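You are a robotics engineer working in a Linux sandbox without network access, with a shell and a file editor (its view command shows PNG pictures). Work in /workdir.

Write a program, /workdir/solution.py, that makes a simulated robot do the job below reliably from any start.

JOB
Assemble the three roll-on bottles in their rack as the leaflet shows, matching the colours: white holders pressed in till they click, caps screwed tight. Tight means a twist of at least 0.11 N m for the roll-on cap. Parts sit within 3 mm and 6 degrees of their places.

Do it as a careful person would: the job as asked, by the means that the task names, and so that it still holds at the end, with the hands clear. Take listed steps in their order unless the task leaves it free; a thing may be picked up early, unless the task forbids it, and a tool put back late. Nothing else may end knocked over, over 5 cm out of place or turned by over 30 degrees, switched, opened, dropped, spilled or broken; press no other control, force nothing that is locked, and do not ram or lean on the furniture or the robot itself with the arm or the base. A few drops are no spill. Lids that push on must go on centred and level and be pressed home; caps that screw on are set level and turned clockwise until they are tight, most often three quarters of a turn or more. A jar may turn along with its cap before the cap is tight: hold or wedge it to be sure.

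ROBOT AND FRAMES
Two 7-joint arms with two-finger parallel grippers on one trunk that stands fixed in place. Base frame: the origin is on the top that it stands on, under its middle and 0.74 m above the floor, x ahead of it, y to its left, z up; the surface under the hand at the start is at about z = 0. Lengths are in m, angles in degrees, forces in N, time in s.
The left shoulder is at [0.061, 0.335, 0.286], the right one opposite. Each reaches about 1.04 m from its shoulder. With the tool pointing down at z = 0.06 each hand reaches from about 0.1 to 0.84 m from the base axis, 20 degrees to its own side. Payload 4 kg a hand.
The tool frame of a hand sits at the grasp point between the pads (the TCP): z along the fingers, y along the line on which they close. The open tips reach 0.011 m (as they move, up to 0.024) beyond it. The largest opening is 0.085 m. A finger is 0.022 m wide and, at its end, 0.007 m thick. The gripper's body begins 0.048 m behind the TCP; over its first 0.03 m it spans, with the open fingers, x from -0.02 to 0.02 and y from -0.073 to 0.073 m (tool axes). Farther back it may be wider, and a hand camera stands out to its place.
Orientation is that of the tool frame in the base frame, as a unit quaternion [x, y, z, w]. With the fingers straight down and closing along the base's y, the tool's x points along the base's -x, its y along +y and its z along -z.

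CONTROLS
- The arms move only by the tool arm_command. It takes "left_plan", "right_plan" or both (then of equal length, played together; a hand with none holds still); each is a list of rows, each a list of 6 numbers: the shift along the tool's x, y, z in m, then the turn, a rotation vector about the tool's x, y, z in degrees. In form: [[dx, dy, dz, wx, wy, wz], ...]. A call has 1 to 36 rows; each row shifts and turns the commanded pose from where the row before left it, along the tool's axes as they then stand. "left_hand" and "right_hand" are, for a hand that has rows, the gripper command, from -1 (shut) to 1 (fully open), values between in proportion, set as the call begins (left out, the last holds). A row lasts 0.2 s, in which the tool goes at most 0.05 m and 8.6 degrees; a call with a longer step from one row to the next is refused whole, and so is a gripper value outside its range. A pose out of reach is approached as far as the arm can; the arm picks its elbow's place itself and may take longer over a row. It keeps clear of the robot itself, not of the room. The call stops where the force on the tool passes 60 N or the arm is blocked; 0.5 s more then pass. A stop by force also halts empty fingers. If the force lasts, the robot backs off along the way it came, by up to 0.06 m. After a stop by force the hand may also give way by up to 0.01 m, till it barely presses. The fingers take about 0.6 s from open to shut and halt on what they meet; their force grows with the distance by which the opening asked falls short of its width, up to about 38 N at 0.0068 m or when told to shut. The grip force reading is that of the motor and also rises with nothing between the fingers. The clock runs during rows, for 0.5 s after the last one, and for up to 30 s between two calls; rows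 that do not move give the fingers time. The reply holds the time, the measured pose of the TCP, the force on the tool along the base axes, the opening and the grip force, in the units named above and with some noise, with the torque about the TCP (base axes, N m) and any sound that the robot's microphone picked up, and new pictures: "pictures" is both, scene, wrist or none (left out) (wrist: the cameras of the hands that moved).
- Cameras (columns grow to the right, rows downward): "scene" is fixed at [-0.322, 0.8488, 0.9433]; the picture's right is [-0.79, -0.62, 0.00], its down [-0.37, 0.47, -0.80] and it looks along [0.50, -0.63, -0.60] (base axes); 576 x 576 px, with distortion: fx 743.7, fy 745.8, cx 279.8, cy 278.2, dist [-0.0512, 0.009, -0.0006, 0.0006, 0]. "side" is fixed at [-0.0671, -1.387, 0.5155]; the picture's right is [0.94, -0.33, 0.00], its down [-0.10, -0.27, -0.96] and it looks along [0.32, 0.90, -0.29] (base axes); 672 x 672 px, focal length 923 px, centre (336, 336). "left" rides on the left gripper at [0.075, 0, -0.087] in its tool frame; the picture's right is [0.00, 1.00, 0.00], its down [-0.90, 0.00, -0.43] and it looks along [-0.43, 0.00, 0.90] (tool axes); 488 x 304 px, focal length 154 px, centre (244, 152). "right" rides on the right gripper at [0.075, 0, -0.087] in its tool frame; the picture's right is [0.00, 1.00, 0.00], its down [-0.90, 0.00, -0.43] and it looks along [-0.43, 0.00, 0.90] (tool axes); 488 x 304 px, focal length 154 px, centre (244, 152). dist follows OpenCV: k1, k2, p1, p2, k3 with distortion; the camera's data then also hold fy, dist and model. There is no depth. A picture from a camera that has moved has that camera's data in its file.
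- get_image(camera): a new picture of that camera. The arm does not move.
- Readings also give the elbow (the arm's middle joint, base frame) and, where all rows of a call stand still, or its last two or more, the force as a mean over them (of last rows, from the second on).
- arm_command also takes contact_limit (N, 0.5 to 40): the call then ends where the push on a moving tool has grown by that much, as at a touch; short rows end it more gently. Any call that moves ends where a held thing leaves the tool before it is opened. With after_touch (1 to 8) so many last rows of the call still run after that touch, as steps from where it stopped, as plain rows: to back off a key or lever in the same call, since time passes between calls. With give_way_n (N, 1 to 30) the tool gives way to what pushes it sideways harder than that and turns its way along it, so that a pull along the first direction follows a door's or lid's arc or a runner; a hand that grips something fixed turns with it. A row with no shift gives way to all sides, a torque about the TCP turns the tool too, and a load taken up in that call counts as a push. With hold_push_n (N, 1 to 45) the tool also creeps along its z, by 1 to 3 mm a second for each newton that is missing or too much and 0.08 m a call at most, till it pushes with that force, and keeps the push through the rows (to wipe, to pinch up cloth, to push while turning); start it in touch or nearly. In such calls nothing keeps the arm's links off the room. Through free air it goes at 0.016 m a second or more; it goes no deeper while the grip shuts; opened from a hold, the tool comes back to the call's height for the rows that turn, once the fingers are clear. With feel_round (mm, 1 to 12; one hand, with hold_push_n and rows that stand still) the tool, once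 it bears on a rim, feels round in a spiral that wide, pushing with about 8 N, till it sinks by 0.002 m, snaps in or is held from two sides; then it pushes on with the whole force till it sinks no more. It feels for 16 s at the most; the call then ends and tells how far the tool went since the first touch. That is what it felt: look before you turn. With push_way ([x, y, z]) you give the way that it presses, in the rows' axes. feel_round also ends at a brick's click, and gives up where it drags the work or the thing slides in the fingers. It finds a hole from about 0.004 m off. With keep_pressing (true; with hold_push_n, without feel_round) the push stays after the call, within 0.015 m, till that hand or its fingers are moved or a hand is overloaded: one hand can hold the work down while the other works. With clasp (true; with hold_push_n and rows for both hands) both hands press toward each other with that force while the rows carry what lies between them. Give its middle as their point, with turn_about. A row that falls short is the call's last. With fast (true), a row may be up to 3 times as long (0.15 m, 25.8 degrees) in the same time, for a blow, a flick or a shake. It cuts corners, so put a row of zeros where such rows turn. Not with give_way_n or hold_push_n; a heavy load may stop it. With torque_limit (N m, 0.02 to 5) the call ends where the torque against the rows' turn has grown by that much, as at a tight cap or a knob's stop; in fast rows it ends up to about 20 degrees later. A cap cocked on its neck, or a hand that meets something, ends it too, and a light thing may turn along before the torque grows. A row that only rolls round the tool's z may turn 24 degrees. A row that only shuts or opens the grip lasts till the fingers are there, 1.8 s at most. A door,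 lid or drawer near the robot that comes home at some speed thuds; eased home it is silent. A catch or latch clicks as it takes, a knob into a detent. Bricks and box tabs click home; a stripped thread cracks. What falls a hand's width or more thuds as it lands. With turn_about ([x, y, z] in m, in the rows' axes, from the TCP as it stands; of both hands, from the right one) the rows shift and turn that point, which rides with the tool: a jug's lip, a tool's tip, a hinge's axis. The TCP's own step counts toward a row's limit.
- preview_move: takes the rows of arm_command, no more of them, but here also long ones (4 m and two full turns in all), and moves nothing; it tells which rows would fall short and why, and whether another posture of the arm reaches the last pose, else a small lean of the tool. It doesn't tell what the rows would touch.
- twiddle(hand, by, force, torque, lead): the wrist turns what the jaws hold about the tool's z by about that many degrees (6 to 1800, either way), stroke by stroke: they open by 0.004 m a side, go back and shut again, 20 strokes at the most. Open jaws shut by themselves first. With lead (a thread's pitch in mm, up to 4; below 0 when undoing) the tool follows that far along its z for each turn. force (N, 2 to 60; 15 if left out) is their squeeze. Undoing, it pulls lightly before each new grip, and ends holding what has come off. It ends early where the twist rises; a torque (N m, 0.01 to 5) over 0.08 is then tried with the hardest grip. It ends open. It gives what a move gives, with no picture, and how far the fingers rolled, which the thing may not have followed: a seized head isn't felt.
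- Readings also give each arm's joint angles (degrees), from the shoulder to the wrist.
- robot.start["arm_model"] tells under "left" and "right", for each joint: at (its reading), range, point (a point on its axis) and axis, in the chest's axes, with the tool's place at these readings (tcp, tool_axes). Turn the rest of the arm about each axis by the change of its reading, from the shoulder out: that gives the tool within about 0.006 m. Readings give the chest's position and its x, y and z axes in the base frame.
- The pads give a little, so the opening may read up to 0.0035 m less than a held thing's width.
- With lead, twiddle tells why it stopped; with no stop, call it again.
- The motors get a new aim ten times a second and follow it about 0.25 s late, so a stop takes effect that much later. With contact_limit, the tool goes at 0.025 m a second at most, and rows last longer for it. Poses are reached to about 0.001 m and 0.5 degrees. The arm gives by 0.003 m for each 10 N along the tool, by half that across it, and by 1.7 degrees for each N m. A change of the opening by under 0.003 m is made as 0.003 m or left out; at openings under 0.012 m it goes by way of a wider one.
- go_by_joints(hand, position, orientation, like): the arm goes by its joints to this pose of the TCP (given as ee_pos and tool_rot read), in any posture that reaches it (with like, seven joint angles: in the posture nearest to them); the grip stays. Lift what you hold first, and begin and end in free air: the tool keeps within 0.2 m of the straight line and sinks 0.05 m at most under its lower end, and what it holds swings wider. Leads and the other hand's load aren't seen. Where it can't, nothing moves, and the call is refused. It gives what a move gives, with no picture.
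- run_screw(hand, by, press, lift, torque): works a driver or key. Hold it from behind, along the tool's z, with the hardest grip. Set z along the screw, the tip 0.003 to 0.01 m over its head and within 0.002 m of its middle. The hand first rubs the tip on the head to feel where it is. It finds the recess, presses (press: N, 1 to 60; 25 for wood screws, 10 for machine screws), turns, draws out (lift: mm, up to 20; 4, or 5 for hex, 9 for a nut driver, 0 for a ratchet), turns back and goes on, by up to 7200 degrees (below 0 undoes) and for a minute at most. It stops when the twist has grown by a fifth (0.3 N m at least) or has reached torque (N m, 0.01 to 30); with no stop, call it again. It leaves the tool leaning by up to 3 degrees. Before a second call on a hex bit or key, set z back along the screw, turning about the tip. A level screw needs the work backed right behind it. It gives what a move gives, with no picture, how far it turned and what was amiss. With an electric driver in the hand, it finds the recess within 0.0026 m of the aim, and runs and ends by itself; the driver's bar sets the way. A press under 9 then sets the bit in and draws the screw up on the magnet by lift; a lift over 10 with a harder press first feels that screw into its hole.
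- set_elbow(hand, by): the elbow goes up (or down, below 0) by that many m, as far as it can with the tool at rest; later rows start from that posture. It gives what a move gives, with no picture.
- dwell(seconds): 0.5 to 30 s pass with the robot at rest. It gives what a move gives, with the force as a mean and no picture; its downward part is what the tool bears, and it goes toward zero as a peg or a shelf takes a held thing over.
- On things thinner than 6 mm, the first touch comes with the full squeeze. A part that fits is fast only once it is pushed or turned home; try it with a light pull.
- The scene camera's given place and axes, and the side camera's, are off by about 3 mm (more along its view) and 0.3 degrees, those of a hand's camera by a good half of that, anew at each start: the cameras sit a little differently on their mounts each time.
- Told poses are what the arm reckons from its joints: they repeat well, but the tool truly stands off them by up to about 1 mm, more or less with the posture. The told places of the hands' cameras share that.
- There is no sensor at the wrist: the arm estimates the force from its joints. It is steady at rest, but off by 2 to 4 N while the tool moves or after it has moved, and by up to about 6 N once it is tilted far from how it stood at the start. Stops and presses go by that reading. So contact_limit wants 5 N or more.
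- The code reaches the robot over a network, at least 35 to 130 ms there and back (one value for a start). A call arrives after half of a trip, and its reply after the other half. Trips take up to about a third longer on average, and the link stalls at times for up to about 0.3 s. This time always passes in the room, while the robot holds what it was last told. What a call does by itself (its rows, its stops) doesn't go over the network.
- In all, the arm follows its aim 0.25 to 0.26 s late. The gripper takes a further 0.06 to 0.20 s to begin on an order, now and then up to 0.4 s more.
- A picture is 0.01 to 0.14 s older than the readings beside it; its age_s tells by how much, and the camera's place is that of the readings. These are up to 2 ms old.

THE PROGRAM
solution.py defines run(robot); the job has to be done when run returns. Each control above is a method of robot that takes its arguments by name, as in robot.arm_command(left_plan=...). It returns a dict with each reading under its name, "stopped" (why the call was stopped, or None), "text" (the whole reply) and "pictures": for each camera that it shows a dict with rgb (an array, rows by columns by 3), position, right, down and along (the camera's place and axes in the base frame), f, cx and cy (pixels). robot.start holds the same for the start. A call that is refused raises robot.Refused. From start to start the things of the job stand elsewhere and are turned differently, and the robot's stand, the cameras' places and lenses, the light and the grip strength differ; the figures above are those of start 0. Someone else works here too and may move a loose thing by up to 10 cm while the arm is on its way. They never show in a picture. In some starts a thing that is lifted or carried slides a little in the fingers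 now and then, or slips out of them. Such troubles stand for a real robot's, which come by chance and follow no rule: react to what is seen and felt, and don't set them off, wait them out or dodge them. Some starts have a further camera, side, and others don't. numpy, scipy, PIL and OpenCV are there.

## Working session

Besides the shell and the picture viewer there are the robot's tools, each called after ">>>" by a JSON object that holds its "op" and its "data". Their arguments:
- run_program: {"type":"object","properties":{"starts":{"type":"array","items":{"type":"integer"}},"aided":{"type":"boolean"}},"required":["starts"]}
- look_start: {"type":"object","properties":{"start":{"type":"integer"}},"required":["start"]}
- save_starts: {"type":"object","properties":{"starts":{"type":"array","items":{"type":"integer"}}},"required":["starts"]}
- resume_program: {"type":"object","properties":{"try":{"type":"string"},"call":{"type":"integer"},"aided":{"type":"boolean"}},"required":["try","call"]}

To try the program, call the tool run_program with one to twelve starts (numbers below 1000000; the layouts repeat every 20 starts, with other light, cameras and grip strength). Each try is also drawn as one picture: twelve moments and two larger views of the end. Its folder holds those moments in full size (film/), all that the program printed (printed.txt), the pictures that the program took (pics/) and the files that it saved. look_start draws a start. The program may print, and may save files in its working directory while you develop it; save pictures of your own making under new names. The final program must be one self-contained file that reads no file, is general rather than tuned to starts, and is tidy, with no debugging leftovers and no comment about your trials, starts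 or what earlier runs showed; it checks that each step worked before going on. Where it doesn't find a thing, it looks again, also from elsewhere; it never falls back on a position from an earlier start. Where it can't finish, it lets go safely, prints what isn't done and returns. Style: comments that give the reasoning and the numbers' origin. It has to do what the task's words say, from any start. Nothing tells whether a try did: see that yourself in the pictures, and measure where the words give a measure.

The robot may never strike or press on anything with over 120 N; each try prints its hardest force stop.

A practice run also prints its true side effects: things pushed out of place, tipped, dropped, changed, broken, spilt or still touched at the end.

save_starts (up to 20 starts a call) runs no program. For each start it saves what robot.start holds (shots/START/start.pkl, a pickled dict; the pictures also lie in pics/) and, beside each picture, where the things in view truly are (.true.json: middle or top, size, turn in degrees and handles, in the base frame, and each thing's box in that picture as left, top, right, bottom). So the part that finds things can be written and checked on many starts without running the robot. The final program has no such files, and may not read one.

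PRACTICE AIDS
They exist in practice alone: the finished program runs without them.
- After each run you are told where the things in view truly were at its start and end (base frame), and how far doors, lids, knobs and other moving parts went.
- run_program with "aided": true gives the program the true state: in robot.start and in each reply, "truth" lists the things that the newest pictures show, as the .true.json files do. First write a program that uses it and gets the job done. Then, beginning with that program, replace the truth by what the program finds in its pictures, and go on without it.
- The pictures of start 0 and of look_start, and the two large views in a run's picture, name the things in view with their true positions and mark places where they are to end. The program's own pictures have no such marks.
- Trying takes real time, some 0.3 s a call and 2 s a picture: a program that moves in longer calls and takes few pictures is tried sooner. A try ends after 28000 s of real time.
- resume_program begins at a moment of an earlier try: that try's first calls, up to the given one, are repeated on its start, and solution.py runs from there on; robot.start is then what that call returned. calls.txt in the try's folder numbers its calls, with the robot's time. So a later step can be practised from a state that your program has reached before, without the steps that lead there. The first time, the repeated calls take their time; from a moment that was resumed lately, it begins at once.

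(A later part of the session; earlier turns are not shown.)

```bash
cd /workdir/w; cat src/2_vision.py
```

```text
# ---------------------------------------------------------------------------------- seeing

FINGER_TIP = 0.024  # beyond the TCP, at all openings under 0.05


def told_pose(picture):
    axes = np.array([picture[name] for name in ("right", "down", "along")]).T
    return Pose(np.array(picture["position"], float), Rot.from_matrix(axes))


class View:
    """A hand camera's picture, with the tool's pose and opening when it was taken."""

    def __init__(self, picture, tool, opening, mount):
        rgb = picture["rgb"].astype(np.float32)
        # Table and trays are grey and fill most of a picture: their tint is the camera's cast.
        lit = rgb[(rgb.min(2) > 45) & (rgb.max(2) < 250)]
        self.rgb = rgb / np.median(lit / lit.mean(1, keepdims=True), axis=0)
        red, green, blue = np.moveaxis(self.rgb, 2, 0)
        self.chroma = red - (green + blue) / 2 + 0.866j * (green - blue)
        # The told places of camera and tool disagree by up to 1 mm, whichever way the hand is
        # turned.  It is the tool that is steered, so the camera's place is reckoned from it.
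        self.frame = Pose(tool.pos, told_pose(picture).rot)
        self.focal = picture["f"]
        self.centre = np.array([picture["cx"], picture["cy"]]) - 0.5
        self.tool, self.opening = tool, opening
        self.set_mount(mount)

    def set_mount(self, mount):
        """`mount` is the camera's true pose, seen from the TCP along the camera's told axes."""
        self.mount, self.camera = mount, self.frame * mount
        self.axes = self.camera.rot.as_matrix()

    def depth(self, points):
        return (points - self.camera.pos) @ self.axes[:, 2]

    def project(self, points):
        local = (points - self.camera.pos) @ self.axes
        return self.focal * local[..., :2] / np.maximum(local[..., 2:], 1e-3) + self.centre

    def on_level(self, pixel, z):
        """Where the ray through a pixel comes down to height z (far off, if it never does)."""
        ray = self.axes @ np.r_[(pixel - self.centre) / self.focal, 1]
        return self.camera.pos + ray * (z - self.camera.pos[2]) / min(ray[2], -1e-3)

    def signal(self, name):
        """A picture in which the named colour is high; it mixes linearly across an edge."""
        if name == "white":
            return self.rgb.min(2)
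        if name == "dark":
            return 255 - self.rgb.mean(2)
        return (self.chroma * np.exp(-1j * np.radians(HUES[name]))).real

    def masks(self, colour):
        """Where the colour is, at several levels: balls are pale, and white is only lighter than its ground."""
        if colour == "white":
            light = cv2.GaussianBlur(self.signal("white"), (0, 0), 0.6)
            return [light > level for level in np.geomspace(70, 235, 10)]
        in_hue = abs(wrap(np.degrees(np.angle(self.chroma)) - HUES[colour])) < 32
        return [in_hue & (abs(self.chroma) > level * (8 + 0.13 * self.rgb.max(2))) for level in (1, 0.75, 0.55)]

    def shows(self, points, cover=()):
        """Which points are in the picture, and behind neither the gripper nor a shape of `cover`."""
        pixels = self.project(points)
        size = np.array(self.rgb.shape[1::-1])
        seen = (self.depth(points) > 0.02) & (pixels > 3).all(1) & (pixels < size - 4).all(1)
        for shape in cover:
            seen &= Polygon(self.project(shape)).distance(pixels) > 3
        to_tool = self.tool.inv()
        eye = to_tool(self.camera.pos)
        rays = to_tool(points) - eye
        inner = self.opening / 2 + 0.0025
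        tip = FINGER_TIP + 0.001 if self.opening < 0.07 else 0.015
        # Boxes round the palm, and round each side's finger and links.
        boxes = [np.array([[-0.025, -0.08, -0.1], [0.025, 0.08, -0.046]])]
        for side in (-1, 1):
            boxes.append(np.array([[-0.013, side * inner, -0.05], [0.013, side * (inner + 0.016), tip]]))
            boxes.append(np.array([[-0.02, side * inner, -0.05], [0.02, side * 0.08, tip - 0.04]]))
        for box in boxes:
            cuts = (box - eye)[:, None] / np.where(rays == 0, 1e-9, rays)
            enter, leave = cuts.min(0).max(1), cuts.max(0).min(1)
            seen &= ~((enter < leave) & (enter < 1))
        return seen


class Polygon:
    """The convex hull of some pixels."""

    def __init__(self, pixels):
        self.index = cv2.convexHull(pixels.astype(np.float32), returnPoints=False)[:, 0]
        self.corners = pixels[self.index]
        sides = np.roll(self.corners, -1, 0) - self.corners
        self.lengths = np.linalg.norm(sides, axis=1) + 1e-9
        self.normals = sides[:, ::-1] * [1, -1] / self.lengths[:, None]

    def distance(self, pixels):
        """How far pixels lie beyond its sides; below 0 inside."""
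        return ((pixels[:, None] - self.corners) * self.normals).sum(2).max(1)


def outline_samples(view, pose, pieces, cover=()):
    """Points of the pieces that lie on their joint outline, a pixel apart, and its normals."""
    polygons = [Polygon(view.project(pose(piece))) for piece in pieces]
    points, normals = [], []
    for piece, polygon in zip(pieces, polygons):
        corners, ends = piece[polygon.index], np.cumsum(polygon.lengths)
        along = np.arange(0, min(ends[-1], 2000))
        side = np.searchsorted(ends, along)
        rest, length = ends[side] - along, polygon.lengths[side]
        share = (rest / length)[:, None]
        samples = corners[side] * share + np.roll(corners, -1, 0)[side] * (1 - share)
        keep = view.shows(pose(samples), cover)
        if len(corners) == 4:  # blur rounds a rectangle's corners off
            keep &= np.minimum(rest, length - rest) > 2.5
        beyond = view.project(pose(samples)) + 1.5 * polygon.normals[side]
        for other in polygons:
            if other is not polygon:
                keep &= other.distance(beyond) > 0
        points.append(samples[keep])
        normals.append(polygon.normals[side][keep])
    return np.vstack(points), np.vstack(normals)


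def find_edges(signal, pixels, normals, reach, contrast):
    """For each pixel the place within `reach` along its normal where the signal falls."""
    steps = np.arange(-reach - 2, reach + 2.01, 0.25)  # so 8 steps are 2 px
    lines = pixels[:, None] + steps[:, None] * normals[:, None]
    values = map_coordinates(signal, [lines[..., 1], lines[..., 0]], order=1, mode="nearest")
    inside, outside, offsets = values[:, :-16], values[:, 16:], steps[8:-8]
    fall = (values[:, 4:-12] - values[:, 12:-4]) * np.exp(-(offsets / reach) ** 2 / 2)
    fall *= (outside < contrast * inside) & (inside - outside > 10)
    best, rows = fall.argmax(1), np.arange(len(pixels))
    found = (fall[rows, best] > 0) & (best > 0) & (best < len(offsets) - 1)
    slope = np.clip(-np.diff(values[rows[:, None], best[:, None] + np.arange(1, 16)]), 0, None) ** 2
    offset = offsets[best] + slope @ (np.arange(14) - 6.5) / 4 / (slope.sum(1) + 1e-9)
    return pixels + offset[:, None] * normals, found


def nudged(pose, change, pivot=np.zeros(3)):
    """The pose after a shift and a turn (rotation vector) about `pivot`, all in its own axes."""
    turn = Rot.from_rotvec(change[3:6], degrees=True)
    return pose * Pose(change[:3] + pivot - turn.apply(pivot), turn)


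@dataclass
class Fit:
    pose: Pose
    mount: Pose
    matched: int  # pixels of outline that lie within a pixel of an edge
    share: float  # the same as a share of the visible outline


def fit(views, pose, shape, spread, pivot=np.zeros(3), mount_spread=None, cover=(), reaches=(5, 3, 2, 2)):
    """Move a shape until its outlines lie on the pictures' edges.

    `spread` is how far each of the six coordinates of `nudged` may plausibly change.  With
    `mount_spread` the camera's mount is fitted too.  Edges are sought within `reaches` pixels.
    """
    spread = np.r_[spread, np.zeros(6) if mount_spread is None else mount_spread]
    free, first_mount = spread > 0, views[0].mount

    def unpack(guess):
        change = np.zeros(12)
        change[free] = guess * spread[free]
        mount = nudged(first_mount, change[6:])
        if mount_spread is not None:
            for view in views:
                view.set_mount(mount)
        return nudged(pose, change, pivot), mount

    def misses(guess):
        now = unpack(guess)[0]
        return np.concatenate([((view.project(now(points)) - edges) * normals).sum(1)
                               for view, points, edges, normals in matches])

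    guess = np.zeros(free.sum())
    for reach in reaches:
        now, matches, visible = unpack(guess)[0], [], 0
        for view in views:
            for outline in shape:
                points, normals = outline_samples(view, now, outline.pieces, cover)
                if len(points):
                    edges, found = find_edges(view.signal(outline.signal), view.project(now(points)),
                                              normals, reach, outline.contrast)
                    visible += len(points)
                    if found.any():
                        matches.append((view, points[found], edges[found], normals[found]))
        if sum(len(match[1]) for match in matches) < 12:
            return Fit(*unpack(0 * guess), 0, 0.0)
        # Edges scatter by about 0.3 px, and more than that at first; neighbours err alike.
        scale = 0.3 if reach <= 2 else 1.0
        guess = least_squares(lambda g: np.r_[robust(misses(g) / scale) / 2, g], guess, max_nfev=12).x
    matched = int((abs(misses(guess)) < 1).sum())
    return Fit(*unpack(guess), matched, matched / visible)


def robust(misses):
    """Residuals whose squares are Cauchy's loss, so that stray edges count for little."""
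    return np.sign(misses) * np.sqrt(np.log1p(misses ** 2))


def on_table(point):
    """Whether a point is in the part of the table that the hands can work on."""
    return 0.05 < point[0] < 0.66 and abs(point[1]) < 0.75


def spot_rack(view):
    """The rack's rough pose, from the row of three patches in a map of the plane of its top."""
    cell = 0.002
    xs, ys = np.arange(0.0, 0.5, cell), np.arange(-0.36, 0.4, cell)
    grid = np.stack([*np.meshgrid(xs, ys), np.full((len(ys), len(xs)), RACK_TOP)], -1)
    pixels = view.project(grid).astype(np.float32)
    maps = [cv2.remap(view.masks(c)[0].astype(np.float32), pixels, None, cv2.INTER_LINEAR) for c in HUES]
    offsets = np.arange(-17, 18) * cell
    kernel_grid = np.stack([*np.meshgrid(offsets, offsets), np.zeros((35, 35))], -1).reshape(-1, 3)
    best = (0.0, None)
    for yaw in range(0, 360, 4):
        beyond = (abs(turned(-yaw).apply(kernel_grid)[:, :2]) - np.array(PATCH_SIZE) / 2).max(1)
        patch, margin = beyond < 0, (beyond > 0.002) & (beyond < 0.008)
        kernel = (patch / patch.sum() - margin / margin.sum()).reshape(35, 35).astype(np.float32)
        total = 0
        for i, colour_map in enumerate(maps):
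            shift = turned(yaw).apply([PITCH * (i - 1), PATCH_Y, 0]) / cell
            total = total + cv2.warpAffine(cv2.filter2D(colour_map, -1, kernel) / 3,
                                           np.array([[1, 0, -shift[0]], [0, 1, -shift[1]]]), (len(xs), len(ys)))
        row, column = np.unravel_index(total.argmax(), total.shape)
        if total[row, column] > best[0]:
            best = (total[row, column], upright(xs[column], ys[row], 0, yaw))
    return best[1] if best[0] > 0.4 else None


def blobs(view, kind, colour):
    """The convex hulls of a colour's patches that are about the size of such a part."""
    # A bottle's patches are joined across its labels.
    gap = int(view.focal * 0.025 / view.camera.pos[2]) | 1 if kind == "bottle" else 3
    corners = np.array([[-0.5, 0], [0.5, 0], [0, -0.5], [0, 0.5]], np.float32)
    hulls = []
    for mask in view.masks(colour):
        mask = cv2.morphologyEx(mask.astype(np.uint8), cv2.MORPH_CLOSE, np.ones((gap, gap), np.uint8))
        for contour in cv2.findContours(mask, cv2.RETR_LIST, cv2.CHAIN_APPROX_SIMPLE)[0]:
            if cv2.contourArea(contour, oriented=True) < 0:  # not a hole
                hull = cv2.convexHull((contour.astype(np.float32) + corners).reshape(-1, 2))
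                place = view.on_level(centroid(hull), HEIGHT[kind] / 2)
                size = cv2.contourArea(hull) * (view.depth(place) / view.focal / WIDTH[kind]) ** 2
                if on_table(place) and 0.35 < size < 7:
                    hulls.append(hull)
    return hulls


def centroid(hull):
    moments = cv2.moments(hull)
    return np.array([moments["m10"], moments["m01"]]) / max(moments["m00"], 1e-9)


def silhouette(view, pose, points):
    return cv2.convexHull(view.project(pose(points)).astype(np.float32))


def overlap(first, second):
    """Intersection over union of two convex polygons."""
    areas = cv2.contourArea(first), cv2.contourArea(second)
    shared = min(max(cv2.intersectConvexConvex(first, second)[0], 0), *areas)
    return shared / max(sum(areas) - shared, 1e-9)


def stances(kind):
    """The ways in which a part can rest on a tray: its turn and the height of its middle."""
    yaws = range(0, 90, 10) if kind == "bottle" else [0]
    return [(turned(yaw), TRAY_FLOOR + HEIGHT[kind] / 2) for yaw in yaws]


def spot(view, kind, colour):
    """For each blob of the colour that could be such a part, the pose that explains it best."""
    points = np.vstack(outlines(kind, colour)[0].pieces)
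    half = np.array([0, 0, HEIGHT[kind] / 2])
    found = []
    for blob in blobs(view, kind, colour):
        best, aim = None, centroid(blob)
        for rot, z in stances(kind):
            middle = view.on_level(aim, z)
            pose = Pose(middle - rot.apply(half), rot)
            pose = pose.shifted(middle - view.on_level(centroid(silhouette(view, pose, points)), z))
            score = overlap(silhouette(view, pose, points), blob)
            if score < 0.2:
                break
            if best is None or score > best.score:
                best = Thing(kind, colour, pose, score)
        if best is not None and best.score > 0.45:
            found.append(best)
    return found


def distinct(things, same_kind=False):
    """Of several things at one place, the one with the best score."""
    kept = []
    for thing in sorted(things, key=lambda thing: -thing.score):
        rivals = [other for other in kept if other.kind == thing.kind or not same_kind]
        if all(np.linalg.norm(thing.middle - other.middle) > 0.014 for other in rivals):
            kept.append(thing)
    return kept


def refine(views, thing, rise=0.0):
    """The part's exact pose; its height is fitted too if it may be off by `rise`."""
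    spread = [0.005, 0.005, rise, 0, 0, 10 if thing.kind == "bottle" else 0]
    found = fit(views, thing.pose, outlines(thing.kind, thing.colour), spread)
    return replace(thing, pose=found.pose, score=found.share)


def identify(views, sorts, rise=0.0):
    """The parts of these sorts (kind, colour) that all the pictures bear out, the best first.

    Real parts show 0.7 and more of their outline, drawings and labels under 0.5.
    """
    spotted = distinct([thing for view in views for sort in sorts for thing in spot(view, *sort)], same_kind=True)
    found = distinct([refine(views, thing, rise) for thing in spotted])
    return [thing for thing in found if thing.score > 0.55]
```

```bash
cd /workdir/w; cat src/3_arm.py
```

```text
# ---------------------------------------------------------------------------------- moving

WRIST = 0.31  # from the TCP back to the wrist joint, as in the arm model
NEAREST, FARTHEST = 0.26, 0.71  # the wrist's distance from the shoulder that the elbow allows
MOST_TWIST = 145  # of the last joint's 175, the rest being kept for the elbow's swing
OPEN = 0.085


def tool_rot(heading, lean=0.0):
    """Fingers down, camera on the side `heading`, the wrist leant to that side by `lean`."""
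    return turned(heading + 180) * Rot.from_euler("y", 180 - lean, degrees=True)


def heading_of(rot):
    return bearing(rot.apply([0, 1, 0])) + 90


class Arm:
    """One arm with its gripper and camera."""

    def __init__(self, robot, side):
        self.robot, self.side = robot, side
        self.sign = 1 if side == "left" else -1
        self.shoulder = np.array([0.06, 0.33 * self.sign, 0.286])
        self.reply = robot.start
        camera = told_pose(robot.start["pictures"][side])
        self.mount = Pose(self.pose.pos, camera.rot).inv() * camera
        self.heard = ""
        self.aim = self.pose  # rows start from the commanded pose, which the robot doesn't tell

    def reading(self, name):
        return self.reply[f"{self.side}_{name}"]

    @property
    def pose(self):
        return Pose(np.array(self.reading("ee_pos"), float), Rot.from_quat(self.reading("tool_rot")))

    @property
    def opening(self):
        return self.reading("gripper_width")

    def wrist(self, pose):
        return pose([0, 0, -WRIST]) - self.shoulder

    def twist(self, pose):
        """About the last joint's angle: it is 0 with the camera turned away from the shoulder."""
        return wrap(heading_of(pose.rot) - bearing(self.wrist(pose)))

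    def reaches(self, pose):
        return NEAREST <= np.linalg.norm(self.wrist(pose)) <= FARTHEST and abs(self.twist(pose)) <= MOST_TWIST

    def outward(self, point):
        return bearing(point - self.shoulder)

    def within_reach(self, pose):
        """The pose, raised out of the zone round the shoulder that the wrist can't enter."""
        wrist = self.wrist(pose)
        lacking = NEAREST ** 2 - wrist[:2] @ wrist[:2]
        return pose.shifted(UP * max(np.sqrt(lacking) - wrist[2], 0)) if lacking > 0 else pose

    def take(self, reply):
        """Note the reply of a call that may have ended anywhere."""
        self.reply = reply
        self.heard += str(reply.get("heard", ""))
        self.aim = self.pose
        return reply

    def follow(self, poses, opening=None, rest=0, **options):
        """One row to each pose and `rest` rows standing still; gives why it stopped, or None."""
        rows, last = [], self.aim
        for pose in poses:
            step = last.inv() * pose
            rows.append([float(v) for v in (*step.pos, *step.rot.as_rotvec(degrees=True))])
            last = pose
        rows += [[0.0] * 6] * rest
        if opening is not None:
            options[f"{self.side}_hand"] = float(np.clip(2 * opening / OPEN - 1, -1, 1))
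        for first in range(0, len(rows), 36):
            self.take(self.robot.arm_command(**{f"{self.side}_plan": rows[first:first + 36]}, **options))
            if self.reply["stopped"]:
                return self.reply["stopped"]
        # The tool scatters by some 0.4 mm round the commanded pose; a larger gap means that
        # the command itself has changed.
        gap = last.inv() * self.pose
        if np.linalg.norm(gap.pos) < 0.0015 and gap.rot.magnitude() < np.radians(1):
            self.aim = nudged(last, 0.5 * np.r_[gap.pos, gap.rot.as_rotvec(degrees=True)])
        return None

    def line(self, goal, step=0.04):
        """Poses along the straight way to a near goal."""
        shift, turn = goal.pos - self.aim.pos, (self.aim.rot.inv() * goal.rot).as_rotvec()
        count = int(max(np.linalg.norm(shift) / step, np.degrees(np.linalg.norm(turn)) / 8)) + 1
        return [Pose(self.aim.pos + shift * share, self.aim.rot * Rot.from_rotvec(turn * share))
                for share in np.arange(1, count + 1) / count]

    def move(self, goal, step=0.04, **options):
        return self.follow(self.line(goal, step), **options)

    def travel(self, goal, height, **options):
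        """Up to `height`, across and down, turning the way that the last joint has room for."""
        start = self.aim
        top = [pose.shifted(UP * max(height - pose.pos[2], 0)) for pose in (start, goal)]
        if np.linalg.norm((goal.pos - start.pos)[:2]) < 0.002 and (start.inv() * goal).rot.magnitude() < 0.05:
            self.move(goal, **options)
            return
        swing = wrap(bearing(self.wrist(goal)) - bearing(self.wrist(start)))
        joint = -self.sign * self.reading("joint angles")[6]
        turn = self.twist(goal) - (joint + wrap(self.twist(start) - joint)) + swing
        tilt = ((turned(turn) * start.rot).inv() * goal.rot).as_rotvec()
        way = [start]
        way += [self.within_reach(Pose(top[0].pos + (top[1].pos - top[0].pos) * share,
                                       turned(turn * share) * start.rot * Rot.from_rotvec(tilt * share)))
                for share in np.linspace(0, 1, 25)]
        stopped = self.follow(spaced(way + [goal]), **options)
        if stopped:
            raise Trouble(f"the {self.side} arm stopped on its way ({stopped})")
        self.lift_elbow()

    def lift_elbow(self):
        """Turns of the tool swing the elbow aside bit by bit, which ends at joint limits."""
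        aside = towards(bearing(self.wrist(self.pose)) + 90) @ (self.reading("elbow") - self.shoulder)
        if abs(aside) > 0.1:
            self.take(self.robot.set_elbow(hand=self.side, by=0.3))

    def turn(self, angle, step, **options):
        """Roll about the tool's z, clockwise from above, by `step` a row."""
        count = int(abs(angle) / step) + 1
        return self.follow([nudged(self.aim, np.r_[np.zeros(5), angle * k / count])
                            for k in range(1, count + 1)], **options)

    def rise(self, by, **options):
        return self.move(self.aim.shifted(UP * by), **options)

    def grip(self, opening):
        self.follow([], opening=opening, rest=4)

    def look(self):
        picture = self.robot.get_image(camera=self.side)["pictures"][self.side]
        return View(picture, self.pose, self.opening, self.mount)

    @property
    def home(self):
        """Out of the other arm's way, and higher than the leaflet (0.265 m)."""
        return Pose(np.array([0.3, 0.43 * self.sign, 0.36]), tool_rot(-20 * self.sign))

    def go_home(self):
        self.travel(self.home, 0.15, opening=OPEN, rest=1)

    def unfold(self):
        """Home with the elbow up, the posture in which the joints reach both tray and rack."""
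        self.rise(max(self.home.pos[2] - self.aim.pos[2], 0), opening=OPEN)
        self.take(self.robot.go_by_joints(hand=self.side, position=self.home.pos.tolist(),
                                          orientation=self.home.rot.as_quat().tolist(),
                                          like=[0, 0, 0, 100, 0, 80, 45]))

    def unwind(self):
        """The first and third joints can wind up against each other with the hand in one place."""
        first, _, third = self.reading("joint angles")[:3]
        if first * third < 0 and min(abs(first), abs(third)) > 55:
            self.unfold()


def spaced(way, step=0.035, turn=8.0):
    """Poses along a way, as far apart as a row may be, and at its corners."""
    fine = [way[0]]
    for first, second in zip(way, way[1:]):
        shift, spin = second.pos - first.pos, (first.rot.inv() * second.rot).as_rotvec(degrees=True)
        count = int(np.ceil(4 * max(np.linalg.norm(shift) / step, np.linalg.norm(spin) / turn) - 1e-6))
        fine += [Pose(first.pos + shift * k / count, first.rot * Rot.from_rotvec(spin * k / count, degrees=True))
                 for k in range(1, count + 1)]
    poses = [fine[0]]
    for before, here, after in zip(fine, fine[1:], fine[2:]):
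        gap = poses[-1].inv() * after
        coming, going = here.pos - before.pos, after.pos - here.pos
        corner = coming @ going < 0.7 * np.linalg.norm(coming) * np.linalg.norm(going)
        if corner or np.linalg.norm(gap.pos) > step or np.degrees(gap.rot.magnitude()) > turn:
            poses.append(here)
    return poses[1:] + [way[-1]]
```

```bash
cd /workdir/w; cat src/4_job.py
```

```text
# ---------------------------------------------------------------------------------- the job

# How far above a part's foot the finger tips take it: a bottle clear of the rack's top, a holder
# by the upper 9 mm of its cup, a ball 3 mm under its middle, a cap by its upper 22 mm.
GRIP = {"bottle": 0.035, "holder": 0.011, "ball": 0.0052, "cap": 0.014}
CLEAR = 0.118  # a capped bottle in the rack is 0.102 high
TOUCH = 7  # N; the force reading is off by up to 4 N in motion
LEANS = (0, 5, 8, 11, 14, 17, 20)
TIGHT = 0.16  # N m: the 0.11 asked for, and a margin for the reading
LEAD = 2.5  # mm that a cap sinks in a turn
TRIES = 6

# Upright cylinders (x, y, radius, top) round the robot's own mast and the arms' feet.
ROBOT = [(0.0, 0.0, 0.075, 0.11), (-0.04, 0.0, 0.04, 0.5), (0.06, 0.33, 0.06, 0.4), (0.06, -0.33, 0.06, 0.4)]


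def clearance(tool, opening, obstacles):
    """The least gap between the hand, as a few balls, and upright cylinders."""
    half = opening / 2
    balls = np.array([[0.075, 0, -0.087, 0.03]] + [ball for side in (-1, 1) for ball in (
        [0, side * (half + 0.002), 0.015, 0.011], [0, side * (half + 0.01), -0.015, 0.015],
        [0, side * 0.05, -0.06, 0.025])])
    centres, cylinders = tool(balls[:, :3]), np.array(obstacles)
    beside = np.linalg.norm(centres[:, None, :2] - cylinders[:, :2], axis=2) - cylinders[:, 2]
    above = centres[:, 2:] - cylinders[:, 3]
    return (np.hypot(np.maximum(beside, 0), np.maximum(above, 0)) - balls[:, 3:]).min()


def cylinder_round(thing):
    points = thing.pose(thing.points)
    return (*thing.middle[:2], np.linalg.norm((points - thing.middle)[:, :2], axis=1).max(), points[:, 2].max())


def hold_for(kind, lean):
    """An upright part's pose in the frame of a tool that takes it with this lean."""
    rot = tool_rot(0, lean).inv()
    # A leaning finger reaches lower with one corner: a ball goes near that, to spare its seat.
    aside = 0.006 if kind == "ball" and lean else 0.0
    dip = (0.011 - aside) * np.sin(np.radians(lean)) if kind == "ball" else 0.0
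    return Pose(np.array([aside, 0, FINGER_TIP]) - rot.apply(UP * (GRIP[kind] + dip * 0.7)), rot)


def tool_for(held, foot, heading):
    """The tool's pose that stands the held part upright at `foot`."""
    return Pose(np.array(foot, float), turned(heading)) * held.inv()


def shade(kind, colour):
    """The colour of the part that belongs to the bottle of this colour."""
    return "white" if kind == "holder" else colour


def lie_in_hand(view, part):
    """How far towards the camera's side the held part's two ends are; None if it isn't seen.

    One camera can't tell a slide along the fingers from one across them: both show in this.
    """
    pivot = part.pose.inv()([0, 0, FINGER_TIP - 0.005])
    spread = [0.004, 0.0005, 0, 0, 0 if part.kind == "ball" else 6, 0]
    found = fit([view], view.tool * part.pose, outlines(part.kind, part.colour), spread, pivot, reaches=(6, 3, 2, 2))
    ends = (view.tool.inv() * found.pose)([[0, 0, 0], [0, 0, HEIGHT[part.kind]]])
    note("in hand", (ends - part.pose([[0, 0, 0], [0, 0, HEIGHT[part.kind]]]))[:, 0] * 1000, round(found.share, 2))
    return ends[:, 0] if found.share > 0.4 else None


@dataclass
class Load:
    """A part in the fingers."""
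    part: Thing  # with its pose in the tool's frame
    origin: Pose  # of the tool, where it took the part
    lie: np.ndarray = None  # see lie_in_hand


class Job:
    def __init__(self, robot):
        self.robot = robot
        self.left, self.right = Arm(robot, "left"), Arm(robot, "right")
        self.rack = None
        self.tops = dict.fromkeys(HUES, RACK_TOP)  # how high each pocket is built up
        self.load = None
        self.to_do = [(kind, colour) for kind in HEIGHT for colour in HUES]

    # -- the rack

    def seat(self, colour, z):
        """The point at height z on the axis of that colour's pocket."""
        return self.rack([PITCH * (list(HUES).index(colour) - 1), POCKET_Y, z])

    def find_rack(self, arm):
        """Look for the rack from above; gives the picture that showed it."""
        for x, y, heading in ((0.23, 0.04, 0), (0.23, -0.06, -30 * arm.sign), (0.33, 0.12, 0), (0.18, 0.04, 40)):
            arm.travel(Pose(np.array([x, y, 0.28]), tool_rot(heading)), 0.2, rest=1)
            view = arm.look()
            pose = spot_rack(view)
            if pose is not None:
                found = fit([view], pose, outlines("rack", None), [0.005, 0.005, 0, 0, 0, 4], cover=self.stacks(pose))
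                if found.share > 0.6:
                    self.rack = found.pose
                    return view
        raise Trouble("the rack is not to be seen")

    def calibrate(self, arm):
        """The camera sits up to 2 mm off its told place, and a pocket leaves 0.75 mm of play.

        Turned round the tool's axis, a wrong mount makes the rack seem to wander; the mount is
        the one for which it stands still.
        """
        for _ in range(3):
            views = [self.find_rack(arm)]
            for twist in (-120, -40, 40, 120):
                heading = arm.outward(self.rack.pos) + twist
                arm.travel(arm.within_reach(Pose(self.rack.pos + UP * 0.12, tool_rot(heading))), 0.12, rest=2)
                views.append(arm.look())
            found = fit(views, self.rack, outlines("rack", None), [0.005, 0.005, 0, 0, 0, 4],
                        mount_spread=[0.002] * 3 + [0.25] * 3)
            note("calibration", found.pose.pos, found.pose.yaw, found.share, found.mount.pos, found.mount.rot.as_rotvec(degrees=True))
            if found.share > 0.9:
                self.rack, arm.mount = found.pose, found.mount
                return
        raise Trouble(f"the {arm.side} camera's pictures of the rack don't agree")

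    def stacks(self, rack, but=None):
        """Cylinders round what stands in the pockets of a rack at that pose."""
        return [rack(cylinder(0.021, RACK_TOP, top) + [PITCH * (i - 1), POCKET_Y, 0])
                for i, (colour, top) in enumerate(self.tops.items()) if top > RACK_TOP and colour != but]

    def track_rack(self, view):
        """Correct the rack's pose from a close picture; false if it doesn't show the rack there."""
        cover = self.stacks(self.rack)
        if self.load:
            cover.append((view.tool * self.load.part.pose)(self.load.part.points))
        found = fit([view], self.rack, outlines("rack", None), [0.003, 0.003, 0, 0, 0, 1.5], cover=cover)
        note("rack", (found.pose.pos - self.rack.pos) * 1000, round(wrap(found.pose.yaw - self.rack.yaw), 2), round(found.share, 2), found.matched)
        good = found.share > 0.75 and found.matched > 80
        if good:
            self.rack = found.pose
        return good

    def look_over_rack(self, arm):
        """Measure the rack from straight above its patches, where nothing hides them."""
        for _ in range(3):
            rot = arm.aim.rot
            above = self.rack([0, PATCH_Y, 0.27]) + towards(heading_of(rot)) * 0.02
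            pose = arm.within_reach(Pose(above - rot.apply([0.075, 0, -0.087]), rot))
            arm.travel(pose, pose.pos[2], rest=2)
            view = arm.look()
            if self.track_rack(view):
                return view
            self.find_rack(arm)
        raise Trouble("the rack doesn't keep its place")

    def obstacles(self, but=None):
        return ROBOT + [(*self.seat(colour, 0)[:2], 0.02, top) for colour, top in self.tops.items() if colour != but]

    def seat_heading(self, arm, held, kind, colour):
        """What the best way to turn the hand over a seat costs, and its turn from the rack."""
        options = []
        # A bottle fits its pocket four ways.  The patches show best with the camera on their side.
        for turn in range(-180, 180, 90 if kind == "bottle" else 15):
            tool = tool_for(held, self.seat(colour, HOME[kind]), self.rack.yaw - 90 + turn)
            if arm.reaches(tool):
                gap = clearance(tool, WIDTH[kind] + 0.012, self.obstacles(but=colour))
                cost = (turn / 90) ** 2 + (arm.twist(tool) / 140) ** 4 + max(0.012 - gap, 0) * 800
                options.append((cost, turn - 90))
        return min(options, default=(np.inf, None))

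    def hover(self, arm, held, kind, colour):
        """Go over a seat and measure the rack from there.

        Gives the picture, and the tool's pose as a function of the height of the part's foot.
        """
        measured = False
        for _ in range(4):
            turn = self.seat_heading(arm, held, kind, colour)[1]
            if turn is None:
                raise Trouble(f"the {colour} pocket is out of reach")

            def tool_at(z):
                return tool_for(held, self.seat(colour, z), self.rack.yaw + turn)

            arm.travel(tool_at(CLEAR), tool_at(CLEAR).pos[2], rest=2)
            view = arm.look()
            if self.load:
                self.check_load(arm, view)
            if self.track_rack(view) or measured:
                return view, tool_at
            before = self.rack
            self.look_over_rack(arm)
            measured = np.linalg.norm(self.rack.pos - before.pos) < 0.003
        raise Trouble("the rack doesn't keep its place")

    # -- taking parts

    def find(self, arm, kind, colour):
        """Look from two places at a time, first over the arm's own tray; gives the part and the others."""
        sorts = {(k, shade(k, c)) for k, c in self.to_do}
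        for x, y in ((0.35, 0.36), (0.27, 0.08), (0.42, 0.15), (0.27, 0.5)):
            views = []
            for aside in (-0.08, 0.08):
                arm.travel(Pose(np.array([x, (y + aside) * arm.sign, 0.27]), tool_rot(0)), CLEAR + FINGER_TIP,
                           opening=OPEN, rest=1)
                views.append(arm.look())
            things = [thing for thing in identify(views, sorts, rise=0.008) if not self.on_rack(thing)]
            note("survey", [(str(t), t.pose.pos.round(4).tolist(), round(t.score, 2)) for t in things])
            for thing in things:
                if (thing.kind, thing.colour) == (kind, colour):
                    # Two pictures give its height to 1 mm; what it stands on tells the rest.
                    level = TRAY_FLOOR if thing.pose.pos[2] > 0.002 else 0.0
                    return (replace(thing, pose=thing.pose.shifted(UP * (level - thing.pose.pos[2]))),
                            [other for other in things if other is not thing])
        raise Trouble(f"no {colour} {kind} is to be seen")

    def on_rack(self, thing):
        return (abs(self.rack.inv()(thing.middle)[:2]) < np.array(RACK_SIZE) / 2).all()

    def plan_grip(self, arm, thing, colour, others):
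        """The hold and heading that reach both the part and its seat, with the least lean."""
        kind, options = thing.kind, []
        obstacles = self.obstacles() + [cylinder_round(other) for other in others]
        for lean in LEANS:
            held = hold_for(kind, lean)
            at_seat = self.seat_heading(arm, hold_for(kind, 0) if kind == "ball" else held, kind, colour)[0]
            for turn in range(0, 360, 90 if kind == "bottle" else 10):
                tool = tool_for(held, thing.pose.pos, thing.pose.yaw + turn)
                if arm.reaches(tool):
                    gap = clearance(tool, WIDTH[kind] + 0.018, obstacles)
                    # The leaflet stands behind the trays, so the camera had better not.
                    ahead = max(tool([0.075, 0, -0.087])[0] - 0.42, 0)
                    cost = lean + at_seat + (arm.twist(tool) / 100) ** 2 + max(0.012 - gap, 0) * 800 + 30 * ahead
                    options.append((cost, lean, thing.pose.yaw + turn))
        cost, lean, heading = min(options, default=(np.inf, None, None))
        if cost == np.inf:
            raise Trouble(f"the {thing} is out of reach")
        return hold_for(kind, lean), heading

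    def pick(self, arm, kind, colour):
        """Take the part of that kind for that bottle."""
        thing, others = self.find(arm, kind, shade(kind, colour))
        held, heading = self.plan_grip(arm, thing, colour, others)
        over_top = UP * (HEIGHT[kind] - GRIP[kind])
        arm.travel(tool_for(held, thing.pose.pos + over_top + UP * 0.025, heading), CLEAR + FINGER_TIP,
                   opening=WIDTH[kind] + 0.018, rest=2)
        seen = refine([arm.look()], thing)
        note("close", seen.pose.pos, (seen.middle - thing.middle) * 1000, round(seen.pose.yaw - thing.pose.yaw, 1), round(seen.score, 2))
        if seen.score < 0.6:
            raise Trouble(f"the {thing} is not where it was")
        tool = tool_for(held, seen.pose.pos, heading + wrap(seen.pose.yaw - thing.pose.yaw))
        arm.move(tool.shifted(over_top + UP * 0.006))
        if arm.move(tool, contact_limit=TOUCH) and arm.pose.pos[2] > tool.pos[2] + 0.002:
            raise Trouble(f"the fingers met something on the way to the {thing}")
        arm.grip(WIDTH[kind] - 0.008)
        # The fingers centre the part between them; the rest is as the tool really stands.
        held = Pose(arm.pose.inv()(seen.pose.pos) * [1, 0, 1], held.rot)
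        if kind == "ball":  # it is upright however the hand is turned
            level = hold_for(kind, 0).rot
            held = Pose(held(UP * HEIGHT[kind] / 2) - level.apply(UP * HEIGHT[kind] / 2), level)
        part = replace(thing, pose=held)
        lie = lie_in_hand(arm.look(), part)
        if abs(arm.opening - WIDTH[kind]) > 0.004 or lie is None:
            arm.grip(WIDTH[kind] + 0.018)
            raise Trouble(f"the fingers missed the {thing}")
        self.load = Load(part, tool, lie)

    def check_load(self, arm, view=None):
        part = self.load.part
        if arm.opening < WIDTH[part.kind] - 0.005:
            raise Trouble(f"the {part} slipped out of the fingers")
        if view:
            lie = lie_in_hand(view, part)
            # Two pictures of a part that kept its place differ by up to 1.5 mm.
            if lie is None or abs(lie - self.load.lie).max() > 0.0025:
                raise Trouble(f"the {part} slid in the fingers")

    def put_back(self, arm):
        """Stand whatever is still in the hand where it came from."""
        if self.load and arm.opening > WIDTH[self.load.part.kind] - 0.005:
            origin = self.load.origin
            arm.travel(origin.shifted(UP * 0.025), CLEAR + origin.pos[2])
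            arm.move(origin.shifted(UP * -0.004), contact_limit=TOUCH)
            self.let_go(arm)
        self.load = None

    def let_go(self, arm):
        arm.grip(WIDTH[self.load.part.kind] + 0.012)
        self.load = None

    # -- putting parts in

    def lower(self, arm, tool_at, start, end):
        """Line up with the foot at `start`, then go down to a touch; gives the foot's height."""
        # Moves of under 1 mm are not made, so each correction goes with a step up or down.
        for above in (0.006, 0.003, 0, 0.003, 0):
            goal = tool_at(start + above)
            arm.move(goal, rest=1)
            if not above and np.linalg.norm((arm.pose.pos - goal.pos)[:2]) < 0.0007:
                break
        note("lined up", (arm.pose.pos - tool_at(start).pos) * 1000)
        arm.move(tool_at(end), contact_limit=TOUCH)
        note("foot", arm.pose.pos[2] - tool_at(0).pos[2])
        return arm.pose.pos[2] - tool_at(0).pos[2]

    def press(self, arm, force, **options):
        """Push straight down; true if that made something click."""
        arm.follow([], rest=8, hold_push_n=force, push_way=arm.pose.rot.inv().apply(-UP).tolist(), **options)
        note("pressed", force, arm.pose.pos[2], arm.heard)
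        return "snap" in arm.heard

    def put_bottle(self, arm, tool_at):
        foot = self.lower(arm, tool_at, RACK_TOP + 0.004, HOME["bottle"] - 0.004)
        if foot > HOME["bottle"] + 0.008:
            raise Trouble("the bottle caught on the pocket's rim")
        self.let_go(arm)

    def put_holder(self, arm, tool_at):
        """A holder clicks at 15 to 28 N; from 30 N on it may slide in the fingers."""
        arm.heard = ""
        self.lower(arm, tool_at, HOME["bottle"] + HEIGHT["bottle"] + 0.004, HOME["holder"] - 0.002)
        clicked = self.press(arm, 15) or self.press(arm, 22) or self.press(arm, 30) or self.press(arm, 36, feel_round=4)
        self.let_go(arm)
        if not clicked:
            raise Trouble("the holder didn't click")

    def press_holder_home(self, arm, tool_at):
        """Press on a holder that stands in the neck, with shut fingers."""
        arm.grip(0)
        home = HOME["holder"] + HEIGHT["holder"] - GRIP["holder"]
        self.lower(arm, tool_at, home + 0.014, home - 0.002)
        if not any(self.press(arm, force) or arm.pose.pos[2] < tool_at(home + 0.002).pos[2] for force in (20, 32, 45)):
            raise Trouble("the holder doesn't go home")

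    def put_ball(self, arm, tool_at):
        """The finger tips stop 1 mm over the holder's rim, and the ball drops the last 5 mm."""
        rim = HOME["holder"] + HEIGHT["holder"]
        self.lower(arm, tool_at, rim + 0.004, rim + 0.001 - (self.load.part.pose.pos[2] - FINGER_TIP))
        self.let_go(arm)

    def put_cap(self, arm, tool_at):
        """A cap meets the thread 4 mm over its home, or the neck's rim 12 mm over it."""
        if self.lower(arm, tool_at, 0.096, HOME["cap"] - 0.002) > HOME["cap"] + 0.016:
            raise Trouble("the cap caught on the holder")
        arm.turn(30, 7, hold_push_n=4)
        if arm.pose.pos[2] > tool_at(HOME["cap"] + 0.009).pos[2]:
            arm.follow([], rest=3, hold_push_n=8, feel_round=3)
        self.load = None  # on the thread, it would lift the bottle with it
        self.screw(arm)

    def screw_cap_home(self, arm, tool_at):
        """Take hold of a cap that stands on its bottle."""
        arm.grip(WIDTH["cap"] + 0.014)
        arm.move(tool_at(HOME["cap"] + 0.005), contact_limit=TOUCH)
        arm.grip(0)
        arm.turn(30, 7, hold_push_n=4, torque_limit=0.3)
        self.screw(arm)

    def screw(self, arm):
        """A cap takes about one and a half turns.  The square pocket keeps the bottle from turning."""
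        for _ in range(3):
            arm.take(self.robot.twiddle(hand=arm.side, by=720, torque=0.25, lead=LEAD))
            if self.twist_borne(arm) > TIGHT:
                return
        raise Trouble("the cap doesn't get tight")

    def twist_borne(self, arm):
        """Twist the cap in small steps, so as not to turn the rack, which gives at 0.5 N m.

        The torque reading shifts by 0.1 N m with each move but is steady at rest, so the twist is
        taken as its drop when the fingers open.
        """
        arm.grip(0)
        free = arm.reading("torque")[2]
        for _ in range(5):
            arm.turn(2.5, 5, rest=3)
            if arm.reading("torque")[2] > free + 0.25:
                break
        loaded = arm.reading("torque")[2]
        arm.grip(WIDTH["cap"] + 0.012)
        note("twist", loaded - arm.reading("torque")[2])
        return loaded - arm.reading("torque")[2]

    def height_at_seat(self, view, kind, colour):
        """The height of a part's foot if the picture shows the part at its seat, or None.

        A part that is there shows 0.6 and more of its outline, an empty seat up to 0.3.
        """
        shape = outlines(kind, shade(kind, colour), seated=True)
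        fits = [fit([view], Pose(self.seat(colour, HOME[kind] + proud), self.rack.rot), shape,
                    [0.0007, 0.0007, 0.002, 0, 0, 1.5 if kind == "bottle" else 0],
                    cover=self.stacks(self.rack, but=colour), reaches=(3, 2, 2)) for proud in (0, 0.006, 0.012)]
        best = max(fits, key=lambda found: found.share)
        note("at seat", kind, [(((f.pose.pos - self.seat(colour, HOME[kind])) * 1000).round(1).tolist(), round(f.share, 2)) for f in fits])
        return best.pose.pos[2] if best.share > 0.45 else None

    def inspect(self, arm, kind, colour):
        """Look at a seat with the empty hand; gives the part's height, and the hand's way down."""
        view, tool_at = self.hover(arm, hold_for(kind, 0), kind, colour)
        return self.height_at_seat(view, kind, colour), tool_at

    def assemble(self, arm, kind, colour):
        """Put one part in, and see that it is home."""
        put = {"bottle": self.put_bottle, "holder": self.put_holder, "ball": self.put_ball, "cap": self.put_cap}[kind]
        finish = {"holder": self.press_holder_home, "cap": self.screw_cap_home}.get(kind)
        at_rack = False  # whether the part may have stayed at its seat
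        for _ in range(TRIES):
            note("=====", kind, colour)
            try:
                height, tool_at = self.inspect(arm, kind, colour) if at_rack else (None, None)
                if height is None:
                    at_rack = False
                    arm.unwind()
                    self.pick(arm, kind, colour)
                    at_rack = True
                    tool_at = self.hover(arm, self.load.part.pose, kind, colour)[1]
                    put(arm, tool_at)
                elif finish:
                    finish(arm, tool_at)
                arm.rise(max(CLEAR + FINGER_TIP - arm.aim.pos[2], 0), rest=2)
                view = arm.look()
                self.track_rack(view)
                height = self.height_at_seat(view, kind, colour)
                if height is None or height > HOME[kind] + 0.003:
                    raise Trouble(f"the picture doesn't show the {shade(kind, colour)} {kind} at home")
                self.tops[colour] = HOME[kind] + HEIGHT[kind]
                self.to_do.remove((kind, colour))
                return
            except (Trouble, self.robot.Refused) as trouble:
                print(f"Trying again: {trouble}.")
                arm.look()
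                self.put_back(arm)
        raise Trouble(f"{TRIES} tries at the {colour} bottle's {kind} failed")

    def do(self):
        self.right.unfold()
        self.left.unfold()
        self.calibrate(self.right)
        self.right.go_home()
        self.calibrate(self.left)
        # Bottles and holders are on the left tray, balls and caps on the right one.
        for arm, kinds in ((self.left, ("bottle", "holder")), (self.right, ("ball", "cap"))):
            for kind in kinds:
                for colour in HUES:
                    self.assemble(arm, kind, colour)
            arm.go_home()


def run(robot):
    try:
        Job(robot).do()
    except Trouble as trouble:
        print(f"Not done: {trouble}.")
```

```bash
cd /workdir/w; cat src/dev.py src/exp.py lib.py sumlog.sh; ls /workdir/runs; nproc
```

```text
# ---- development logging
import pickle, re
np.set_printoptions(precision=4, suppress=True, linewidth=200)
_N = [0]
_look = Arm.look
def _logged_look(self):
    reply = self.robot.get_image(camera=self.side)
    picture = reply["pictures"][self.side]
    _truth(self, reply)
    _N[0] += 1
    with open("views.pkl", "ab") as f:
        pickle.dump((_N[0], self.side, picture, self.pose.pos, self.pose.rot.as_quat(), self.opening,
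                     self.mount.pos, self.mount.rot.as_quat()), f)
    print(f"    [view {_N[0]} {self.side}]")
    return View(picture, self.pose, self.opening, self.mount)
Arm.look = _logged_look
_take = Arm.take
_C = [0]
def _logged_take(self, reply):
    _take(self, reply)
    extra = [l for l in reply["text"].split("\n") if not re.match(r"(left_|right_|chest|t:|left joints allow|right joints allow|truth)", l)]
    p = self.pose
    print(f"      {reply['t']:.1f} {self.side[0]} {p.pos*1000} h{heading_of(p.rot):.1f} l{180-p.tilt:.1f} w{self.opening*1000:.1f} g{self.reading('grip_force')} F{self.reading('force')} T{self.reading('torque')[2]} q{np.round(self.reading('joint angles')).astype(int)}", " | ".join(extra))
    return reply
Arm.take = _logged_take
def note(*a): print("  #", *a)
import time as _time
_run = run
def run(robot):
    t0 = _time.time()
    try: _run(robot)
    finally: print("real", round(_time.time() - t0), "cpu", round(_time.process_time()))

_last = {}
def _truth(arm, reply):
    """aided runs only: log what truly is in the hand, and tilted things"""
    T = reply.get("truth") or []
    with open("truth.pkl", "ab") as f: pickle.dump((_N[0] + 1, T), f)
    for t in T:
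        if "centre" not in t: continue
        local = arm.pose.inv()(t["centre"])
        if np.linalg.norm(local - [0, 0, 0.02]) < 0.02 or t.get("tilt", 0) > 3 and "ball" != t["name"][-4:]:
            print("  @", t["name"], t["centre"], "tool", (local * 1000).round(1), "tilt", t.get("tilt"), "yaw", t.get("yaw"))
def run(robot):
    A = Arm(robot, "left")
    if A.opening > 0.06: A = Arm(robot, "right")
    base = A.pose
    bottle = A.opening > 0.028
    depth = 0.02 if bottle else 0.012
    for dx, dy, yaw in ((0, 0, 0), (1, 0, 0), (-1, 0, 0), (0, 1, 0), (0, -1, 0), (1.5, 0, 0), (-1.5, 0, 0), (2.5, 0, 0), (0, -2.5, 0)) + (((0, 0, 3), (0, 0, -3)) if bottle else ()):
        p = Pose(base.pos + np.array([dx, dy, 0]) / 1000, turned(yaw) * base.rot)
        A.move(p.shifted(UP * 0.004)); A.move(p, rest=1)
        A.move(p.shifted(-UP * depth), contact_limit=7)
        note("probe", dx, dy, yaw, (A.pose.pos - base.pos) * 1000, A.reading("force"))
        A.move(p.shifted(UP * 0.001))
    p = base.shifted([0.002, -0.0015, 0])
    A.move(p.shifted(UP * 0.004)); A.move(p, rest=1)
    A.move(p.shifted(-UP * depth), contact_limit=7)
    A.follow([], rest=3, hold_push_n=10 if bottle else 28, feel_round=4)
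    note("felt", (A.pose.pos - base.pos) * 1000, A.reply["text"][-300:], [k for k in A.reply if not k.startswith(("left", "right"))])
    A.look()
import sys,pickle,glob,numpy as np,cv2,types
from sheet import sheet
src=''.join(open(f).read() for f in sorted(glob.glob('/workdir/w/src/[0-9]*.py')))
exec(compile(src,'sol','exec'),globals())
np.set_printoptions(precision=4,suppress=True,linewidth=200)
def rundir(n): return (glob.glob(f'/workdir/runs/{int(n):03d}_*') if isinstance(n,int) else glob.glob('/workdir/runs/%03d_start%d'%tuple(n)))[0]
def load(n):
    out={}
    with open(rundir(n)+'/views.pkl','rb') as f:
        while True:
            try: k,side,pic,p,q,w,mp,mq=pickle.load(f)
            except EOFError: break
            out[k]=(side,pic,Pose(p,Rot.from_quat(q)),w,Pose(mp,Rot.from_quat(mq)))
    for side in ('left','right'):
        ks=[k for k in out if out[k][0]==side]
        if ks and np.linalg.norm(out[ks[0]][4].pos)<.02:
            cam=told_pose(out[ks[0]][1]); m=Pose(out[ks[0]][2].pos,cam.rot).inv()*cam
            vs=[View(*out[k][1:4],m) for k in ks[:5]]
            r=spot_rack(vs[0]); r=fit(vs[:1],r,outlines('rack',None),[.005,.005,0,0,0,4]).pose
            f=fit(vs,r,outlines('rack',None),[.005,.005,0,0,0,4],mount_spread=[.002]*3+[.25]*3)
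            print('recal',side,f.pose.pos,round(f.pose.yaw,2),f.share,f.mount.pos)
            for k in ks: out[k]=out[k][:4]+(f.mount,)
    return out
def view(D,k):
    v=View(*D[k][1:]); v.raw=D[k][1]['rgb']; v.side=D[k][0]; return v
def show(n,ks,crop=(90,240,164,324),cols=4,scale=2.6,out='/workdir/w/z.png'):
    D=load(n); sheet([D[k][1]['rgb'][crop[0]:crop[1],crop[2]:crop[3]] for k in ks],out,cols,scale,ks)
def overlay(v,items,crop=None,s=4):
    im=cv2.resize(v.raw,None,fx=s,fy=s,interpolation=cv2.INTER_CUBIC)
    for pose,shape in items:
        for o in shape:
            P,_=outline_samples(v,pose,o.pieces)
            for p in v.project(pose(P)) if len(P) else []: cv2.circle(im,tuple(np.int32((p+.5)*s)),1,(255,255,0),-1)
    return im if crop is None else im[crop[0]*s:crop[1]*s,crop[2]*s:crop[3]*s]
def note(*a): print('  #',*a)
def truths(n):
    out={}
    with open(rundir(n)+'/truth.pkl','rb') as f:
        while True:
            try: k,T=pickle.load(f)
            except EOFError: break
            out[k]=T
    return out
NAMES={'roll-on bottle':'bottle','ball holder':'holder','roller ball':'ball','roll-on cap':'cap'}
def inhand(n):
    """(k, view, kind, colour, true pose, first) for each in-hand picture"""
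    import re
    D=load(n); T=truths(n); out=[]; k=None; first=True
    for l in open(rundir(n)+'/printed.txt'):
        m=re.search(r'===== (\w+) (\w+)',l)
        if m: kind,col=m.groups(); first=True
        m=re.search(r'\[view (\d+)',l)
        if m: k=int(m.group(1))
        if '# in hand' in l:
            v=view(D,k)
            c=[t for t in T[k] if NAMES.get(t['name'])==kind]
            t=min(c,key=lambda t:np.linalg.norm(np.array(t['centre'])-v.tool([0,0,.02])))
            p=np.array(t['centre'])-UP*HEIGHT[kind]/2
            out.append((k,v,kind,'white' if kind=='holder' else col,upright(*p,heading_of(v.tool.rot)),first)); first=False
    return out
#!/bin/bash
# brief log of a try
grep -E "^  # (=====|close|in hand|foot|pressed|twist|at seat|calib)|Trying|Not done|Traceback|Error|heard|rolled|^real|  @" /workdir/runs/$1/printed.txt | sed 's/np.float64//g' | cut -c1-${2:-170}
002_start0
003_start0
004_start0
005_start0
006_start0
007_start0
008_start0
009_start0
010_start1
010_start7
011_start1
011_start7
012_start1
012_start7
013_start1
014_start1
015_start1
016_start2
016_start3
016_start4
016_start5
2
```

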